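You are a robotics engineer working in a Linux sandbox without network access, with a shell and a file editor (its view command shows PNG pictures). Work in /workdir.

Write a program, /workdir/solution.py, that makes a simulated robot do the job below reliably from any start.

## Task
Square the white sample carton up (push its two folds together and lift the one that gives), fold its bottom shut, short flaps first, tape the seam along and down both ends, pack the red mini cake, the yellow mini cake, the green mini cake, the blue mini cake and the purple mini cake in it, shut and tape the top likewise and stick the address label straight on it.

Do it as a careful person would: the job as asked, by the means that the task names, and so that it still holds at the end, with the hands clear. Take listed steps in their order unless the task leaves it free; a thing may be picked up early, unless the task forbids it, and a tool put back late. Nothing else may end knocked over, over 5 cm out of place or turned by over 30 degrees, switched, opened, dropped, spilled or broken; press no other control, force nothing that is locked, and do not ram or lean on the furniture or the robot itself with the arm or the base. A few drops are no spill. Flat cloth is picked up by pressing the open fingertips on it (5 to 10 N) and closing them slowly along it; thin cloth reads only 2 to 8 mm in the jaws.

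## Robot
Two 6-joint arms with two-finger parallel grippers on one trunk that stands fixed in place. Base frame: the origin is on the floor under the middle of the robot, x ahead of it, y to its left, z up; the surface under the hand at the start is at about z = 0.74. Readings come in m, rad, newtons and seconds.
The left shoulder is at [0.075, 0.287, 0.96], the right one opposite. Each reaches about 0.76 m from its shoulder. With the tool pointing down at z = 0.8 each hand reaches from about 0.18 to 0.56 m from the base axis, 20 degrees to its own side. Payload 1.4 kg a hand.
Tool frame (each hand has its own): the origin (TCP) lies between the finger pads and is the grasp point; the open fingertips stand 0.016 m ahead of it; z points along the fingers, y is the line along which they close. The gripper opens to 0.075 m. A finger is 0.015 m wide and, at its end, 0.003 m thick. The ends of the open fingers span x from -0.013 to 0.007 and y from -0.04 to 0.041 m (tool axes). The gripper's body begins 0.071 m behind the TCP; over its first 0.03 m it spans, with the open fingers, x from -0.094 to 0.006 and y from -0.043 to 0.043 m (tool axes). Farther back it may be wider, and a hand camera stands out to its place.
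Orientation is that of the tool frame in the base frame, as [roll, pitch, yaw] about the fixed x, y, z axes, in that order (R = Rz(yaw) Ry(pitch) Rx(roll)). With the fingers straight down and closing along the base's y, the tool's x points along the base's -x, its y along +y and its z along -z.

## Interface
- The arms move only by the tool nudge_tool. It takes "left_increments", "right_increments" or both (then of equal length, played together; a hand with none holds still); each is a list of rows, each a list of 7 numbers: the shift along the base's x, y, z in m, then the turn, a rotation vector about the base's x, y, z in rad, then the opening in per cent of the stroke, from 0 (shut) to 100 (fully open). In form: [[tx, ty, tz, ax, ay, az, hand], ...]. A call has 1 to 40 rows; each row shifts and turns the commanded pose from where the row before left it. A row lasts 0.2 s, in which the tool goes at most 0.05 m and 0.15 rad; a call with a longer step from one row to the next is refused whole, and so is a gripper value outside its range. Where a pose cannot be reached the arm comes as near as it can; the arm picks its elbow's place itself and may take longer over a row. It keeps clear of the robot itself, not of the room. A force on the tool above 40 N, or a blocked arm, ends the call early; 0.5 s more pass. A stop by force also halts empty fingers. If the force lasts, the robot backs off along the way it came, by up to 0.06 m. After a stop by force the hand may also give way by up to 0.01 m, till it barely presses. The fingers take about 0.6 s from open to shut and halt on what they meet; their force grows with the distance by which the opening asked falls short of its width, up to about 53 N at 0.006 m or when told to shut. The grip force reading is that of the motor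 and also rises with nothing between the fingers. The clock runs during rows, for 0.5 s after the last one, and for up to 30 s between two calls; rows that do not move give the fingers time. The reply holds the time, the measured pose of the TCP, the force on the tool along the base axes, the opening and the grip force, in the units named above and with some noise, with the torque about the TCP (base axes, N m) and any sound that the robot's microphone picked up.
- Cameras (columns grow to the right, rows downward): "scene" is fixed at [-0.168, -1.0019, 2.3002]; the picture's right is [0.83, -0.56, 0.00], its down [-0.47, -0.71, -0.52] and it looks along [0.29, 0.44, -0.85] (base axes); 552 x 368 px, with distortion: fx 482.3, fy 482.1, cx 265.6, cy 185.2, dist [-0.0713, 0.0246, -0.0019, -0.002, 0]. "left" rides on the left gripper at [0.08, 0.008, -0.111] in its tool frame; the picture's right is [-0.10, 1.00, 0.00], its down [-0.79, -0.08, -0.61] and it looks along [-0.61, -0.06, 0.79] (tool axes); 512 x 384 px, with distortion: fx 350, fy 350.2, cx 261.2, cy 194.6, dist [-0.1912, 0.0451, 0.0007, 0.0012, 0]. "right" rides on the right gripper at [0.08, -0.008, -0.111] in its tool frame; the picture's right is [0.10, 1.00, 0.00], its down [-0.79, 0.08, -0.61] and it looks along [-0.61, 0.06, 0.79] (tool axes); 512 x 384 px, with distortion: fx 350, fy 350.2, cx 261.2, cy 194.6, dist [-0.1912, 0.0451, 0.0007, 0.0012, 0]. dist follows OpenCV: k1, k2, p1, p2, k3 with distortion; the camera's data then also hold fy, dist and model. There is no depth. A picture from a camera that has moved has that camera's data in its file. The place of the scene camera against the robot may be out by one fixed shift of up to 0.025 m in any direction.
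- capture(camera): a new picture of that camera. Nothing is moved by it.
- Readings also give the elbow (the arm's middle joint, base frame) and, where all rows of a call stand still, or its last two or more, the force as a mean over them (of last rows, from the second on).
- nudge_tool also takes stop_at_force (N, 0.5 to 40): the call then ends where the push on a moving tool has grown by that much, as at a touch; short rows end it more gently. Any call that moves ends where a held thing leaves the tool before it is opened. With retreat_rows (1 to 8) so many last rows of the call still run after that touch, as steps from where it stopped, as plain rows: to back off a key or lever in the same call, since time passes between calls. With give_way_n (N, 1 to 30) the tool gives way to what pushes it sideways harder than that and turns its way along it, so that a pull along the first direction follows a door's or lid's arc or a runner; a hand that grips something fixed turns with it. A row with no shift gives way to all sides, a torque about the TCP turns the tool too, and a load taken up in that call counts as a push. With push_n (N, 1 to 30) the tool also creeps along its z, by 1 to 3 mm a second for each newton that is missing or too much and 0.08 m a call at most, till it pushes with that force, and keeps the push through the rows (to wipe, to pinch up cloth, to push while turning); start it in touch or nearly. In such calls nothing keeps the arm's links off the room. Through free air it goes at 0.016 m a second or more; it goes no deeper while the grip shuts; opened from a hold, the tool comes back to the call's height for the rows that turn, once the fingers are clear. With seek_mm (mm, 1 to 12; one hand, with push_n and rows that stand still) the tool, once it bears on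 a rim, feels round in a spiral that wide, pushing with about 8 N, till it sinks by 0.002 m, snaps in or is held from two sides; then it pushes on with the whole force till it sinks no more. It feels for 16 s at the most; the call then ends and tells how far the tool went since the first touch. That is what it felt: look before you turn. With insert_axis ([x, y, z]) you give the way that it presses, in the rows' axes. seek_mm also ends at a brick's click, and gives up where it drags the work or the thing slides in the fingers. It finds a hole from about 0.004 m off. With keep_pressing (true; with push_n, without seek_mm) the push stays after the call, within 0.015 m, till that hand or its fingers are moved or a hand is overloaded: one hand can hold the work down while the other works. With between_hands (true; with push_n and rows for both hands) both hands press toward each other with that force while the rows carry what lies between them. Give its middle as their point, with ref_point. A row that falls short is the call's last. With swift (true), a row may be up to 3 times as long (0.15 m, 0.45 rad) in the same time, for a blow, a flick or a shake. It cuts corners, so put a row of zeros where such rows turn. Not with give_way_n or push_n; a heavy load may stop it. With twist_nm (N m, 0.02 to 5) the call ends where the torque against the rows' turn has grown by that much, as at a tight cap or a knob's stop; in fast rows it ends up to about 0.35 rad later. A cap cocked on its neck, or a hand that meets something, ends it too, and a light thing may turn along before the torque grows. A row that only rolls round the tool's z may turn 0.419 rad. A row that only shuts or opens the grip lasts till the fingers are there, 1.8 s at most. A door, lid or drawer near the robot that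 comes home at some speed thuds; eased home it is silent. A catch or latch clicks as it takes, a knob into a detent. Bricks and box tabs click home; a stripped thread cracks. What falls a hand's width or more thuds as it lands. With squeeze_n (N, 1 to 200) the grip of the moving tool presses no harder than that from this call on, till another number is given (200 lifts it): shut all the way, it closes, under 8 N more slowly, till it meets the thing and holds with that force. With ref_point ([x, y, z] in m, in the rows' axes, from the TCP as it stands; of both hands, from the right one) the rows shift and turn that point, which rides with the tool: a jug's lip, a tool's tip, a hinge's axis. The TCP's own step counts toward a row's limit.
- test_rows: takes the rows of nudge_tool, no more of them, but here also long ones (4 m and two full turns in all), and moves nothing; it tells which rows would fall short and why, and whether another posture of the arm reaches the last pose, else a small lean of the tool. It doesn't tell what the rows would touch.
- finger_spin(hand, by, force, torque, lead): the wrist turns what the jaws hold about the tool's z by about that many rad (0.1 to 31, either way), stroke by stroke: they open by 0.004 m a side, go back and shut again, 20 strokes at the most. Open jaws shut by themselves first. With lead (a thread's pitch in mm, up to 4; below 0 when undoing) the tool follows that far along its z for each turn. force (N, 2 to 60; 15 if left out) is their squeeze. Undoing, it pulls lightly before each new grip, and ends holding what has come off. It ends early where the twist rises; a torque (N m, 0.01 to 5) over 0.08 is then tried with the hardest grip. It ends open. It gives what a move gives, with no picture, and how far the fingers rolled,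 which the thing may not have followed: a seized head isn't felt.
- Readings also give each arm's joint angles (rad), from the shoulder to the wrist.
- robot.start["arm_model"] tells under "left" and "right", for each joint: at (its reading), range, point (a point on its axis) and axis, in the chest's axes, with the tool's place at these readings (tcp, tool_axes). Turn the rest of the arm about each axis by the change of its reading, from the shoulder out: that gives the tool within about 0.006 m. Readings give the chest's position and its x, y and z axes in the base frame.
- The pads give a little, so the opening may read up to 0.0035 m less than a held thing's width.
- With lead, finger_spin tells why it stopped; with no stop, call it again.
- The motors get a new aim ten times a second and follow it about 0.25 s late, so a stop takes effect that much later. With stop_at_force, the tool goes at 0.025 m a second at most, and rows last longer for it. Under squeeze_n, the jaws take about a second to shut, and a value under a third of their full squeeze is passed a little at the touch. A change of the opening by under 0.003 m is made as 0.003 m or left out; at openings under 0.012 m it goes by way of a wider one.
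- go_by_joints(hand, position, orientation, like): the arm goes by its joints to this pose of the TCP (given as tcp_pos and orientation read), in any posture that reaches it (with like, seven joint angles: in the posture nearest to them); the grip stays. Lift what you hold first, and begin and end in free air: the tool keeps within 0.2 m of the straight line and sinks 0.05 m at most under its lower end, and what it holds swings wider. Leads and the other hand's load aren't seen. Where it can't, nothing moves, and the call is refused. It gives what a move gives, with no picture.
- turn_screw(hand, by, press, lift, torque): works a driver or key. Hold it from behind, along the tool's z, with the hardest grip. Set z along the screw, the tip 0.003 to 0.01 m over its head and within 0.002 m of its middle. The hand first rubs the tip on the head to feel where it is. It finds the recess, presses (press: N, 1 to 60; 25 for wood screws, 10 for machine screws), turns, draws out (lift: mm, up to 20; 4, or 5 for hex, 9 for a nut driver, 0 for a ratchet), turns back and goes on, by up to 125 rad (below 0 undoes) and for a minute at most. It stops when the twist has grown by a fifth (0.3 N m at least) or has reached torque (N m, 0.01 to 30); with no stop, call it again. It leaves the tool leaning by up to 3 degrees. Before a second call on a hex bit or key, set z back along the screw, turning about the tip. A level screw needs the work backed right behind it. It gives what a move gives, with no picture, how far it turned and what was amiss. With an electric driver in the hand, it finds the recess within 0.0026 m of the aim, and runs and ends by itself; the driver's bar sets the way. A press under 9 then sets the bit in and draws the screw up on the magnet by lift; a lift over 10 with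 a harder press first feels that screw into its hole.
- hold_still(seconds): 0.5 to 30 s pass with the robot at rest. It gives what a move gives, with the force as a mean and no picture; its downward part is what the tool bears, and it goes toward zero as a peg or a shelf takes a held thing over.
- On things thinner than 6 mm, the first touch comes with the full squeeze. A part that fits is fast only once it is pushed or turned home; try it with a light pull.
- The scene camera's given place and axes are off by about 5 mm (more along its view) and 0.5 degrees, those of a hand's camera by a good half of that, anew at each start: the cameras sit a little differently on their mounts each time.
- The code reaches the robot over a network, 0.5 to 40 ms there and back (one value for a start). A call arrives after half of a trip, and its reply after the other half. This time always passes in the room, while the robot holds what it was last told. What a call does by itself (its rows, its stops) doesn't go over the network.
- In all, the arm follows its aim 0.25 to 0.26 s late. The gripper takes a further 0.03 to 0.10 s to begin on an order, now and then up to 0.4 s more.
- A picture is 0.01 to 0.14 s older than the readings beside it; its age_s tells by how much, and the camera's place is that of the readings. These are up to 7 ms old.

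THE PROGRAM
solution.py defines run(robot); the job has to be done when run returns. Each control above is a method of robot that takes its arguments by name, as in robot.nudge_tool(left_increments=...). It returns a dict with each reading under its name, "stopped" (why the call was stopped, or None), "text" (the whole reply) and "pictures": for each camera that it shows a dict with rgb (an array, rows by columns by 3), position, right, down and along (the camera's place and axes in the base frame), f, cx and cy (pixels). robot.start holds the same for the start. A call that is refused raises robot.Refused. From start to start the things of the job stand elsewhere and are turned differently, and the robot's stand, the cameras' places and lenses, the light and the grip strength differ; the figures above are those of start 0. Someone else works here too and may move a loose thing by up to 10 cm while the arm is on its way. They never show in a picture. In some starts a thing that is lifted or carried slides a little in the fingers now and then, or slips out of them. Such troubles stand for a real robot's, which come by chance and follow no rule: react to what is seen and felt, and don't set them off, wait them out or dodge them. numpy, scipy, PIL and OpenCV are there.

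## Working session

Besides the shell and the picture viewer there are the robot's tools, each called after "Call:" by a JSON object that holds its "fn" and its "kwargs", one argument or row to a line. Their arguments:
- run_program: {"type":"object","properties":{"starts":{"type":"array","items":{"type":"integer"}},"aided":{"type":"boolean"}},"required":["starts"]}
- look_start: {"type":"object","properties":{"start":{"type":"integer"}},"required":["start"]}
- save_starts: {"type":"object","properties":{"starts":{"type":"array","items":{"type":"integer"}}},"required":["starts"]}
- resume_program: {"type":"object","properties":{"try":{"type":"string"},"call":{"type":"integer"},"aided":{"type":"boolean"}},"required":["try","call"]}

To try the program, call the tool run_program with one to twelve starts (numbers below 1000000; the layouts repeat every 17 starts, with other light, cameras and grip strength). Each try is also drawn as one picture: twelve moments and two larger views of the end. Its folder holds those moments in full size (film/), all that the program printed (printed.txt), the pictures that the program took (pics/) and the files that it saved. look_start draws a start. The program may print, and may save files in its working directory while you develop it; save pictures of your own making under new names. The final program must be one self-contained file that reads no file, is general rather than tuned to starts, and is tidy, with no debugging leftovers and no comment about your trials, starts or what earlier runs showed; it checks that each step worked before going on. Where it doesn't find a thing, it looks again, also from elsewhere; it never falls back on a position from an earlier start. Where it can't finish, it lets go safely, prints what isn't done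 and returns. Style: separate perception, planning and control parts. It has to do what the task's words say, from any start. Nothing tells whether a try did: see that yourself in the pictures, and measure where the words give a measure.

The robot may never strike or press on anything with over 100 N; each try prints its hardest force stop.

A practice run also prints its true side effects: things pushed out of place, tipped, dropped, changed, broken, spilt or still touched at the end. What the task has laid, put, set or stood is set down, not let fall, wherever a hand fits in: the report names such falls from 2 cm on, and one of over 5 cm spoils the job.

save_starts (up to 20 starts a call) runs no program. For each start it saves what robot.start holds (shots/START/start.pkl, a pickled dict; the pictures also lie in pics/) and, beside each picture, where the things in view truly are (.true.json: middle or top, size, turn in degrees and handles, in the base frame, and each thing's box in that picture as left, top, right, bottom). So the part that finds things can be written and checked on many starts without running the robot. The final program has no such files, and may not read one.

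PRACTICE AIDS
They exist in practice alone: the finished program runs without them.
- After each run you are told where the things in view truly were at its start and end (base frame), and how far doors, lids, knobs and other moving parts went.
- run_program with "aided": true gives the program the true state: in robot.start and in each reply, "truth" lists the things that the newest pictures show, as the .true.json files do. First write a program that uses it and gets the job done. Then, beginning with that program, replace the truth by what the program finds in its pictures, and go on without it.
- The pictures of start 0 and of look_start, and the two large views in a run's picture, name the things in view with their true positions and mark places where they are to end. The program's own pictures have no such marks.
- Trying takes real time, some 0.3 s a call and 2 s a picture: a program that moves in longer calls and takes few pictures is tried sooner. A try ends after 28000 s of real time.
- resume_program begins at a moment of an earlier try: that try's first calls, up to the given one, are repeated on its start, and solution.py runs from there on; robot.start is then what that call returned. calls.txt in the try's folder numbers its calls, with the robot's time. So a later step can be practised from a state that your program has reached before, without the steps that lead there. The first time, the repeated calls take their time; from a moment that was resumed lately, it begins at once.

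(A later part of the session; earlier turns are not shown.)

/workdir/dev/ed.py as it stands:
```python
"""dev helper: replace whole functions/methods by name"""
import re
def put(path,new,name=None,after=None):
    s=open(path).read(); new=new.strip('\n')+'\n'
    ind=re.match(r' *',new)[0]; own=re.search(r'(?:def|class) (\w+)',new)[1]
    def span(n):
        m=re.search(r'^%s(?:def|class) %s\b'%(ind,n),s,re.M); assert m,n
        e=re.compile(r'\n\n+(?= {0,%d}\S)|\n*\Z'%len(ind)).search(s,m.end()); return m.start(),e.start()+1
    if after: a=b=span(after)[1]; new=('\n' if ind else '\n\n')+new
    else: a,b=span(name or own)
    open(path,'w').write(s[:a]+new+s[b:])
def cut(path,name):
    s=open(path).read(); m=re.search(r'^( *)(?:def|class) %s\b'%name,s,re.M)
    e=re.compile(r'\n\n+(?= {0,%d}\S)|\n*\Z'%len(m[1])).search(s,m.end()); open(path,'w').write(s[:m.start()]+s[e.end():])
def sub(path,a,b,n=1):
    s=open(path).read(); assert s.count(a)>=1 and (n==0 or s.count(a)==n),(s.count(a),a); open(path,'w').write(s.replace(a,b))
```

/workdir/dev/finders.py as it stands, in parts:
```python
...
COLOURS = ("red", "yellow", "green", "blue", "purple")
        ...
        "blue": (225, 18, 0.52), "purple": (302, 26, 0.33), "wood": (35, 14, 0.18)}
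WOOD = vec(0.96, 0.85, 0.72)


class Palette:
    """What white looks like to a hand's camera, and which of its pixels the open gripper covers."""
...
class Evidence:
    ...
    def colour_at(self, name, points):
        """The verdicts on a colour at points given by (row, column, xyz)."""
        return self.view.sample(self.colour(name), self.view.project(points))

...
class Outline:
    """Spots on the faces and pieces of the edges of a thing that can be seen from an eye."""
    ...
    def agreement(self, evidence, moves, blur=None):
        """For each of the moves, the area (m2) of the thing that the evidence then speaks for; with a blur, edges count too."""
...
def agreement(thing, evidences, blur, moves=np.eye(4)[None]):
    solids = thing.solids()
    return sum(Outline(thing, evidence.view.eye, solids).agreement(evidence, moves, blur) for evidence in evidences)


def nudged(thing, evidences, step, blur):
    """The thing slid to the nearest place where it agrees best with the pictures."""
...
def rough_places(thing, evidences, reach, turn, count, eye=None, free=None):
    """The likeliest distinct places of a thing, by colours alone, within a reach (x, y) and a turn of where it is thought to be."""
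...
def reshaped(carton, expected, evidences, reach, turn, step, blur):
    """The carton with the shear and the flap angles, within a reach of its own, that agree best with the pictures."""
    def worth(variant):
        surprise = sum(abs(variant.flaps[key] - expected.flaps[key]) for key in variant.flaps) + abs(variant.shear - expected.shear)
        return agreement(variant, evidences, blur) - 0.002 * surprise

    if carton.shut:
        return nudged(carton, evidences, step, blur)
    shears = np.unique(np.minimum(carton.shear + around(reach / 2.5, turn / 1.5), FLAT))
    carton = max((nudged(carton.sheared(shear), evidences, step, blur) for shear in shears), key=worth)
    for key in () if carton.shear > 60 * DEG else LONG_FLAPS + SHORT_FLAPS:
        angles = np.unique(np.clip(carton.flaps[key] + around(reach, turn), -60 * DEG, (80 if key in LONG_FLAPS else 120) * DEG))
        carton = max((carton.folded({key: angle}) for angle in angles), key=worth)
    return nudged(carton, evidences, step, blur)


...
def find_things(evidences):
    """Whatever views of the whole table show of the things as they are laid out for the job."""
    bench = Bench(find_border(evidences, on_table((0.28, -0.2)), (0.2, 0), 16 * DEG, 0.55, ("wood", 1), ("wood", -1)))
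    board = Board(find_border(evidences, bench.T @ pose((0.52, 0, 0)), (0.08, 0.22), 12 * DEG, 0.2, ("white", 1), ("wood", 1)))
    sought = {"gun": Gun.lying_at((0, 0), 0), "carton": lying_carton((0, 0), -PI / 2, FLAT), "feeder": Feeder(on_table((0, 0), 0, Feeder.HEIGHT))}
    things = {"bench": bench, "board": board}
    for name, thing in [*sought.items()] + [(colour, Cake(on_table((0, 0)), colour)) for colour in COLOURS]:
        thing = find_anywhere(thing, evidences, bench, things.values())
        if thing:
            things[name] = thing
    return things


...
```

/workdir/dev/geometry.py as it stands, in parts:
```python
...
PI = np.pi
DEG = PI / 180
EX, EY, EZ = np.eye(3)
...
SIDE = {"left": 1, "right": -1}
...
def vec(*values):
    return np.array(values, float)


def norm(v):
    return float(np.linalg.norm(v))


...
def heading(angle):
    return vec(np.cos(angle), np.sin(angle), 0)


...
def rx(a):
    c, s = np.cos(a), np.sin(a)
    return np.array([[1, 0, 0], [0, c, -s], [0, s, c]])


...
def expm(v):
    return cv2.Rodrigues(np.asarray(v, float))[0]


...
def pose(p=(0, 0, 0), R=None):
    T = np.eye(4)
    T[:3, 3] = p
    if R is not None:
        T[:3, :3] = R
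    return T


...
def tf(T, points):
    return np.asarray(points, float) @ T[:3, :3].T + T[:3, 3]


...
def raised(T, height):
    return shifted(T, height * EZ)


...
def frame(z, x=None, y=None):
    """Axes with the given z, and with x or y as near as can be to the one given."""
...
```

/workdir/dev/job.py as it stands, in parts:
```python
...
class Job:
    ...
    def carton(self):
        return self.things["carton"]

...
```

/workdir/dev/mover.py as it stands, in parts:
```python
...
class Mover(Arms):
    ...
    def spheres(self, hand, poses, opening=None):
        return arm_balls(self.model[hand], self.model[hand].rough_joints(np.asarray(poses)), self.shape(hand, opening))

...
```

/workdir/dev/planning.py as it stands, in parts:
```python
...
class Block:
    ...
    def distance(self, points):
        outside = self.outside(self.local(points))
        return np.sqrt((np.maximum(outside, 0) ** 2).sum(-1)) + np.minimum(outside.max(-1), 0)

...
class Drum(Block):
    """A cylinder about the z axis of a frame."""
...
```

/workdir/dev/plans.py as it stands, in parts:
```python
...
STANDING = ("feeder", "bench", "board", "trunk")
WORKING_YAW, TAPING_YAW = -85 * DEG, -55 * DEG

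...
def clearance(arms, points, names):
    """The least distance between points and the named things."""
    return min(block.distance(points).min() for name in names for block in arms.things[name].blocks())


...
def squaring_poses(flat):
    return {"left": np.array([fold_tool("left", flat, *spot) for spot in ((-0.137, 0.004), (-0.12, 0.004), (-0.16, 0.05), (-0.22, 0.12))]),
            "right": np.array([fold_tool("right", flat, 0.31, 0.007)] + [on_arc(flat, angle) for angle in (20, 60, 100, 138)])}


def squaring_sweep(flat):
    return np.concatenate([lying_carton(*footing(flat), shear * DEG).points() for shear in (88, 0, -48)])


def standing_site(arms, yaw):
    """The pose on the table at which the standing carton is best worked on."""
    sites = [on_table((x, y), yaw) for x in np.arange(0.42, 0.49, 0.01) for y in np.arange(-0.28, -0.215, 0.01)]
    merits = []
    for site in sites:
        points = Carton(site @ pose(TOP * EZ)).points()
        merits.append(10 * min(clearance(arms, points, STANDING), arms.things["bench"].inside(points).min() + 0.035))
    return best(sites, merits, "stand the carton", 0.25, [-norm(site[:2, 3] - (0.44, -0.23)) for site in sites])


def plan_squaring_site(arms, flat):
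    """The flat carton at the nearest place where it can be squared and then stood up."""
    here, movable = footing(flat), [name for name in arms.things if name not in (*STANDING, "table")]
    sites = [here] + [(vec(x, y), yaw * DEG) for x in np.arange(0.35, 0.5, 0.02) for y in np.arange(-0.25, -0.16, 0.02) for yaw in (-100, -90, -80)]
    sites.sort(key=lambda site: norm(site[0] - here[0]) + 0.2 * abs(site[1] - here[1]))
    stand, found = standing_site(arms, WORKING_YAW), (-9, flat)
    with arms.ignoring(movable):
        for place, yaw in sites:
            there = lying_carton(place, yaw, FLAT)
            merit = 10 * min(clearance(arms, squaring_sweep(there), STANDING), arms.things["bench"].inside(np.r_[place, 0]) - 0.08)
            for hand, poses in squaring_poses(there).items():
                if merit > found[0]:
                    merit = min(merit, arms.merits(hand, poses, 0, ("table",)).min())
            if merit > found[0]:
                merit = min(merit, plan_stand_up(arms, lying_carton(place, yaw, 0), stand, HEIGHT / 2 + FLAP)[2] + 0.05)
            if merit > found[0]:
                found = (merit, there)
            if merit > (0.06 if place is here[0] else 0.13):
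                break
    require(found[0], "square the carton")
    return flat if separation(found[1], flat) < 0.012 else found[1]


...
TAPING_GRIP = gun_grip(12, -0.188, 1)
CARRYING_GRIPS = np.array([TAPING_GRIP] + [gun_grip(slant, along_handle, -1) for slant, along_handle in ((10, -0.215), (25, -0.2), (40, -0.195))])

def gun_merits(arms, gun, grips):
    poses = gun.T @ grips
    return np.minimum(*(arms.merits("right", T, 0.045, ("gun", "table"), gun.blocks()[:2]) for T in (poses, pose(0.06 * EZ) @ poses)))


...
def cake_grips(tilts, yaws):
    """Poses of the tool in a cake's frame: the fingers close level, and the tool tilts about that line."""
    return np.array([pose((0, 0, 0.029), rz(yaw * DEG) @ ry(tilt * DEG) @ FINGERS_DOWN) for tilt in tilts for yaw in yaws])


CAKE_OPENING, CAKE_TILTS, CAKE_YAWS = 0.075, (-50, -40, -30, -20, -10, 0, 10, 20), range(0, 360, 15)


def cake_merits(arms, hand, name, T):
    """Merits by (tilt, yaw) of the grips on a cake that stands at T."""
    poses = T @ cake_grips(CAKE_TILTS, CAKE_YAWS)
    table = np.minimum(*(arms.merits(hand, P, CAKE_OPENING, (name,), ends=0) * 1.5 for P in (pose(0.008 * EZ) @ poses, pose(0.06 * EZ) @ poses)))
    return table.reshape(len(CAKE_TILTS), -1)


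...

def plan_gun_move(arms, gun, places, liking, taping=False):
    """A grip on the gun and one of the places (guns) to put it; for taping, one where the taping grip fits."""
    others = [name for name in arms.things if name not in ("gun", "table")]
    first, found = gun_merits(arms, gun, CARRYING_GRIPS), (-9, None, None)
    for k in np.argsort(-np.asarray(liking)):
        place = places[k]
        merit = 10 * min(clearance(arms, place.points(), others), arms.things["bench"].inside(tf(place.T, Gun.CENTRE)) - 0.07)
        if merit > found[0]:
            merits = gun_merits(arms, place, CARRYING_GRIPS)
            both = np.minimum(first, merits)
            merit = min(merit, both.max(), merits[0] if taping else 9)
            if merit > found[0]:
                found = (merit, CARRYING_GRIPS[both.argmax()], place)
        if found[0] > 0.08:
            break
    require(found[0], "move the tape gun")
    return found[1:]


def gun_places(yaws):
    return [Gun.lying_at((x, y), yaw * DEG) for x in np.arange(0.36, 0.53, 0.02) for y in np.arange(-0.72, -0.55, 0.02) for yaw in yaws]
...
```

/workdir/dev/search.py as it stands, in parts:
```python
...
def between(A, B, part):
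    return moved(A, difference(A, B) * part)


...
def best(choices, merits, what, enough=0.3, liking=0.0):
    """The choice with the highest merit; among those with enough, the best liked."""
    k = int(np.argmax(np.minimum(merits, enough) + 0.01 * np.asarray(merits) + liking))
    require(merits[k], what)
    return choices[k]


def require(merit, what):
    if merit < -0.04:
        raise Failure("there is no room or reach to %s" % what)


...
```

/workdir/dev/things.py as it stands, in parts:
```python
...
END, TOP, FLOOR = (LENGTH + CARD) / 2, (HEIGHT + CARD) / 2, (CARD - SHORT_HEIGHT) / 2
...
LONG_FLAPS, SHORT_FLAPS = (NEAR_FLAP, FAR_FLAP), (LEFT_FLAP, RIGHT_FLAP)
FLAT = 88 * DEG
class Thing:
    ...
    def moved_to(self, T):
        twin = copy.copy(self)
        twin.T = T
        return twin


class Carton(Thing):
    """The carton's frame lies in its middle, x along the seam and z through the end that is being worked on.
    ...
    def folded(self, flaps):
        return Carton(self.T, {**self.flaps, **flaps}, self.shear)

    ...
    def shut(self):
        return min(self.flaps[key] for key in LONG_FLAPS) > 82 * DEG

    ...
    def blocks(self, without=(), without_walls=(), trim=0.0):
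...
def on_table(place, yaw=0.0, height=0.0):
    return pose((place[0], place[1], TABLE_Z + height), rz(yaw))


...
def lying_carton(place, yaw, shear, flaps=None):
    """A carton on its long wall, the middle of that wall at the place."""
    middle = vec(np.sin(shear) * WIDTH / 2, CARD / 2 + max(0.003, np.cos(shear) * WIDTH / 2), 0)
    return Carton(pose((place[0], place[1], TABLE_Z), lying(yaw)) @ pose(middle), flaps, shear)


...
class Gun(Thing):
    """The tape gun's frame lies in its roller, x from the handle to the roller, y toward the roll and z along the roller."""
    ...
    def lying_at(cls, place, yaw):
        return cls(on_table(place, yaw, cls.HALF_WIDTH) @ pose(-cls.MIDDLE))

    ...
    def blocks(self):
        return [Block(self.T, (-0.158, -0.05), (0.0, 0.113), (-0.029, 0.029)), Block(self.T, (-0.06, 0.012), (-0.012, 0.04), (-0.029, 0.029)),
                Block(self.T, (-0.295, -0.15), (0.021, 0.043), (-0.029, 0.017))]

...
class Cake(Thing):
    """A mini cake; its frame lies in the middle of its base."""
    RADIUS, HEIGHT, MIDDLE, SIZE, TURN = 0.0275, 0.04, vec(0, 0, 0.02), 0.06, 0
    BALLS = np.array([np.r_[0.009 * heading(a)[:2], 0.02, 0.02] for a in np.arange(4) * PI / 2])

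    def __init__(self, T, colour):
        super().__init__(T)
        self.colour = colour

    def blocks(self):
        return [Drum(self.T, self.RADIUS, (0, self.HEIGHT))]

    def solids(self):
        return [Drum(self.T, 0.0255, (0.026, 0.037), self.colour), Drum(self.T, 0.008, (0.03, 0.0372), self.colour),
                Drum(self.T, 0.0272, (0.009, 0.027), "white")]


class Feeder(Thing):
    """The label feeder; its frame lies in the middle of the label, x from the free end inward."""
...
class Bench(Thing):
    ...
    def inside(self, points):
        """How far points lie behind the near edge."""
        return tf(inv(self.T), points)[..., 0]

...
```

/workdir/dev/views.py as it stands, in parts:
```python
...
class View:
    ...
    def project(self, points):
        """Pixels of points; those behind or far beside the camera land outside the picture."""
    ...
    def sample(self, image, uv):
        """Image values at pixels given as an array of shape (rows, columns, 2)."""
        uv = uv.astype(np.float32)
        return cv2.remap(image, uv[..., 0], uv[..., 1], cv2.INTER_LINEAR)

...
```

```bash
cd /workdir/dev && export OMP_NUM_THREADS=1 OPENBLAS_NUM_THREADS=1 && sed -n 200,212p views.py && sed -n 154,160p views.py && cat > /tmp/e.py <<'E'
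from ed import *
F='finders.py'
put(F,'''
def likeness(thing, evidences, shown=0.6):
    """The share of a thing's surface that has its colours, of what the pictures show; that counts as no less than `shown` of one view."""
    spots = [(evidence, colour, points[None]) for evidence in evidences for colour, points in Outline(thing, evidence.view.eye).spots.items()]
    fitting = np.concatenate([evidence.colour_at(colour, points)[0] > 0 for evidence, colour, points in spots])
    visible = sum(evidence.view.sample(evidence.known, evidence.view.project(points)).sum() for evidence, _, points in spots)
    return fitting.sum() / max(visible, shown * len(fitting) / len(evidences))
''')
put(F,'''
def find(thing, evidences, reach=0.12, turn=35 * DEG, shown=0.6):
    """A rigid thing near where it is thought to be, or None."""
    found = rough_places(thing, evidences, (reach, reach), min(turn, thing.TURN), 2)
    for step, blur in ((0.004, 3), (0.001, 1.2)):
        found = [nudged(thing, evidences, step, blur) for thing in found]
    thing = max(found, key=lambda thing: agreement(thing, evidences, 1.2))
    return thing if likeness(thing, evidences, shown) > 0.6 else None
''')
sub(F,'''    sought = {"gun": Gun.lying_at((0, 0), 0), "carton": lying_carton((0, 0), -PI / 2, FLAT), "feeder": Feeder(on_table((0, 0), 0, Feeder.HEIGHT))}
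''','')
sub(F,'[*sought.items()] + [(colour, Cake(on_table((0, 0)), colour)) for colour in COLOURS]','SOUGHT.items()')
sub(F,'WOOD = vec(0.96, 0.85, 0.72)\n','''WOOD = vec(0.96, 0.85, 0.72)
SOUGHT = {"gun": Gun.lying_at((0, 0), 0), "carton": lying_carton((0, 0), -PI / 2, FLAT), "feeder": Feeder(on_table((0, 0), 0, Feeder.HEIGHT)),
          **{colour: Cake(on_table((0, 0)), colour) for colour in COLOURS}}
''')
sub(F,'> 0.008\n','> 0.015\n')
sub(F,'''        return nudged(carton, evidences, step, blur)
    shears''','''        return nudged(carton.closed(), evidences, step, blur)
    shears''')
T='things.py'
sub(T,'> 82 * DEG','> 75 * DEG')
put(T,'''
    def closed(self, angle=PI / 2):
        """The carton with level short flaps and the long ones at the angle."""
        return self.folded({key: angle if key in LONG_FLAPS else PI / 2 for key in LONG_FLAPS + SHORT_FLAPS})
''',after='folded')
sub(T,'''    BALLS = np.array([np.r_[0.009''','''    MASS, CENTRE = 0.015, MIDDLE
    BALLS = np.array([np.r_[0.009''')
P='plans.py'
sub(P,'WORKING_YAW, TAPING_YAW = -85 * DEG, -55 * DEG','STANDING_YAW, FOLDING_YAW, TAPING_YAW = -70 * DEG, -59 * DEG, -56 * DEG')
sub(P,'WORKING_YAW','STANDING_YAW',0)
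put(P,'''
def standing_site(arms, yaw):
    """The pose on the table at which the standing carton is best worked on."""
    sites = [on_table((x, y), yaw) for x in np.arange(0.42, 0.475, 0.01) for y in np.arange(-0.26, -0.155, 0.01)]
    outline, merits = Carton(pose(TOP * EZ)).points(), []
    for site in sites:
        points = tf(site, outline)
        merits.append(10 * min(clearance(arms, points, STANDING), arms.things["bench"].inside(points).min() + 0.06))
    return best(sites, merits, "stand the carton", 0.25, [-norm(site[:2, 3] - (0.44, -0.21)) for site in sites])
''')
put(P,'''
def gun_grip(slant, along_handle, flip, lean=0):
    """The tool on the handle of the lying gun, slanted along it and leaning across it (degrees)."""
    return pose((along_handle, 0.033, -0.007), rx(-lean * DEG) @ frame(vec(np.sin(slant * DEG), 0, -np.cos(slant * DEG)), x=flip * EX))
''')
sub(P,'''CARRYING_GRIPS = np.array([TAPING_GRIP] + [gun_grip(slant, along_handle, -1) for slant, along_handle in ((10, -0.215), (25, -0.2), (40, -0.195))])''',
'''CARRYING_GRIPS = np.array([TAPING_GRIP] + [gun_grip(slant, along_handle, -1, lean) for lean in (0, 7, 14, 21)
                                           for slant, along_handle in ((10, -0.215), (25, -0.2), (40, -0.195))])''')
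put(P,'''
def plan_gun_move(arms, gun, places, liking, taping=False):
    """A grip on the gun and one of the places (guns) to put it; for taping, one where the taping grip fits."""
    others = [name for name in arms.things if name not in ("gun", "table")]
    first, found = gun_merits(arms, gun, CARRYING_GRIPS), (-9, None, None)
    for k in np.argsort(-np.asarray(liking)):
        place = places[k]
        merit = 10 * min(clearance(arms, place.points(), others), arms.things["bench"].inside(tf(place.T, Gun.CENTRE)) - 0.05)
        if merit > found[0]:
            merits = gun_merits(arms, place, CARRYING_GRIPS)
            both = np.minimum(first, merits)
            chosen = np.argmax(np.minimum(both, 0.06) + 0.01 * both - 0.2 * np.abs(CARRYING_GRIPS[:, 2, 1]))
            merit = min(merit, merits[chosen] + 0.03, merits[0] if taping else 9)
            if merit > found[0] and first[chosen] > -0.04:
                found = (merit, CARRYING_GRIPS[chosen], place)
        if found[0] > 0.08:
            break
    require(found[0], "move the tape gun")
    return found[1:]
''')
put(P,'''
def plan_packing(arms, carton, number):
    """For each tilt of the grip, the right hand's roomiest way to lower a cake into the carton and slide it along the floor to the
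    spot of that number. Returns paths of the tool and their merits."""
    first, last, y = CAKE_SPOTS[number]
    leans = np.array([pose((0, 0, 0.02 + 0.022 * np.sin(lean * DEG)), expm(heading(way) * lean * DEG)) @ pose((0, 0, -0.02))
                      for lean, count in ((0, 1), (8, 6), (15, 8)) for way in np.arange(count) * 2 * PI / count])
    held = leans[None] @ cake_grips(CAKE_TILTS, CAKE_YAWS)[:, None]
    paths = np.array([carton.T @ pose(vec(*place) + FLOOR * EZ) @ held for place in (
        (0.7 * first, 0, 0.12), (first, y, 0.052), (first, y, 0.006), (last, y, 0.004), (last, y, 0.04))])
    beside = carton.blocks([key for key in carton.flaps if key[0] == -1])
    beside += [Drum(carton.T @ pose((*spot[1:], FLOOR)), Cake.RADIUS + 0.002, (0, Cake.HEIGHT)) for spot in CAKE_SPOTS[:number]]
    merits = np.min([arms.merits("right", poses, 0.066, ("carton", *COLOURS), beside, ends=0) for poses in paths], 0)
    merits = (np.minimum(merits, 0.25) + leans[:, 2, 2] - 1).reshape(len(CAKE_TILTS), -1)
    return paths.reshape(len(paths), len(merits), -1, 4, 4).swapaxes(0, 1)[np.arange(len(merits)), :, merits.argmax(1)], merits.max(1)
''')
sub(P,'range(0, 360, 15)\n','''range(0, 360, 15)
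CAKE_SPOTS = ((-0.076, -0.08, 0.04), (-0.076, -0.08, -0.04), (-0.012, -0.028, 0.04), (-0.012, -0.028, -0.04), (0.028, 0.012, 0))
''')
put(P,'''
def plan_cake_move(arms, name, zone, tilts=None):
    """A free spot for a cake clear of the zone's points, where the right hand can take it with one of the tilts, if any are given.
    Returns the hand that carries it there, the tilt of its grip and its pose at the spot."""
    cake, others = arms.things[name], [other for other in arms.things if other not in (name, "table")]
    spots = [on_table((x, y)) for x in np.arange(0.22, 0.62, 0.025) for y in np.arange(-0.1, 0.34, 0.025)]
    spots = [T for T in spots if arms.things["bench"].inside(T[:3, 3]) > 0.05 and cake.moved_to(T).blocks()[0].distance(zone).min() > 0.02
             and clearance(arms, raised(T, 0.02)[None, :3, 3], others) > Cake.RADIUS + 0.022]
    spots.sort(key=lambda T: norm(T[:2, 3] - (0.33, -0.1)) + 0.3 * norm(T[:3, 3] - cake.T[:3, 3]))
    taking, found = {hand: cake_merits(arms, hand, name, cake.T).max(1) for hand in SIDE}, (-9,)
    for T in spots:
        for hand in [hand for hand in SIDE if taking[hand].max() > found[0]]:
            setting = cake_merits(arms, hand, name, T)
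            merits = np.minimum(np.minimum(taking[hand], setting.max(1)), 0.15) - 0.0002 * np.abs(CAKE_TILTS)
            merit, tilt = min(merits.max(), cake_merits(arms, "right", name, T)[tilts].max() if tilts is not None else 9), merits.argmax()
            if merit > found[0]:
                found = (merit, hand, tilt, T @ cake_grips([CAKE_TILTS[tilt]], CAKE_YAWS)[setting[tilt].argmax()])
        if found[0] > 0.08:
            break
    require(found[0], "move the %s cake" % name)
    return found[1:]
''',after='cake_merits')
put(P,'''
def squaring_zone(arms, flat, there):
    """Points that the carton and the hands pass as it is brought to its site, squared and stood up."""
    way = [flat.moved_to(between(flat.T, there.T, part)).points() for part in (0.33, 0.66) if there is not flat]
    hands = [arms.spheres(hand, poses, 0) for hand, poses in squaring_poses(there).items()]
    hands = [(centres - radii[:, None] * EZ).reshape(-1, 3) for centres, radii in hands]
    stands = [Carton(raised(standing_site(arms, yaw), TOP)).points() for yaw in (STANDING_YAW, TAPING_YAW)]
    return np.concatenate([squaring_sweep(there)] + way + hands + stands)
''',after='plan_squaring_site')
cut('search.py','cone'); cut('search.py','along')
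E
./py /tmp/e.py; grep -n "along(\|cone(" *.py | grep -v "^x\|postures_along" | head
```

```text
        A = -Y @ W.reshape(6 * n, -1).T
        for k in range(n):
            A[6 * k:6 * k + 6, 6 * k:6 * k + 6] += per_view[k, :, :6]
        gradient = per_view[:, :, 9].ravel() - Y @ per_point[:, :, 9].ravel()
        prior = 1 / np.r_[spread, slack] ** 2
        change = -np.linalg.solve(by_all.T @ A @ by_all + by_offset.T @ by_offset + np.diag(prior),
                                  by_all.T @ gradient + by_offset.T @ offsets + prior * np.r_[errors, play])
        errors, play = errors + change[:36], play + change[36:]
        places = places - np.einsum("njk,nk->nj", V, per_point[:, :, 9] + np.einsum("anj,a->nj", W, by_all @ change))
    models = models_of(errors)
    for view, d in zip(views, play.reshape(n, 6)):
        view.T = moved(view.pose_under(models[view.hand]), d)
    return models, float(np.median(misfit))
def calibrate(views, tracks=None):
    """Bundle adjustment of both arms' errors from views of the table. Returns the models and the misfit (px)."""
    seen_in, point, xy, places, wood = tracks or feature_tracks(views)
    n, m = len(views), len(places)
    spread = np.tile(ArmModel.SPREAD, 2)
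    slack = np.tile(np.r_[[0.0003] * 3, [0.0012] * 3], n)
```

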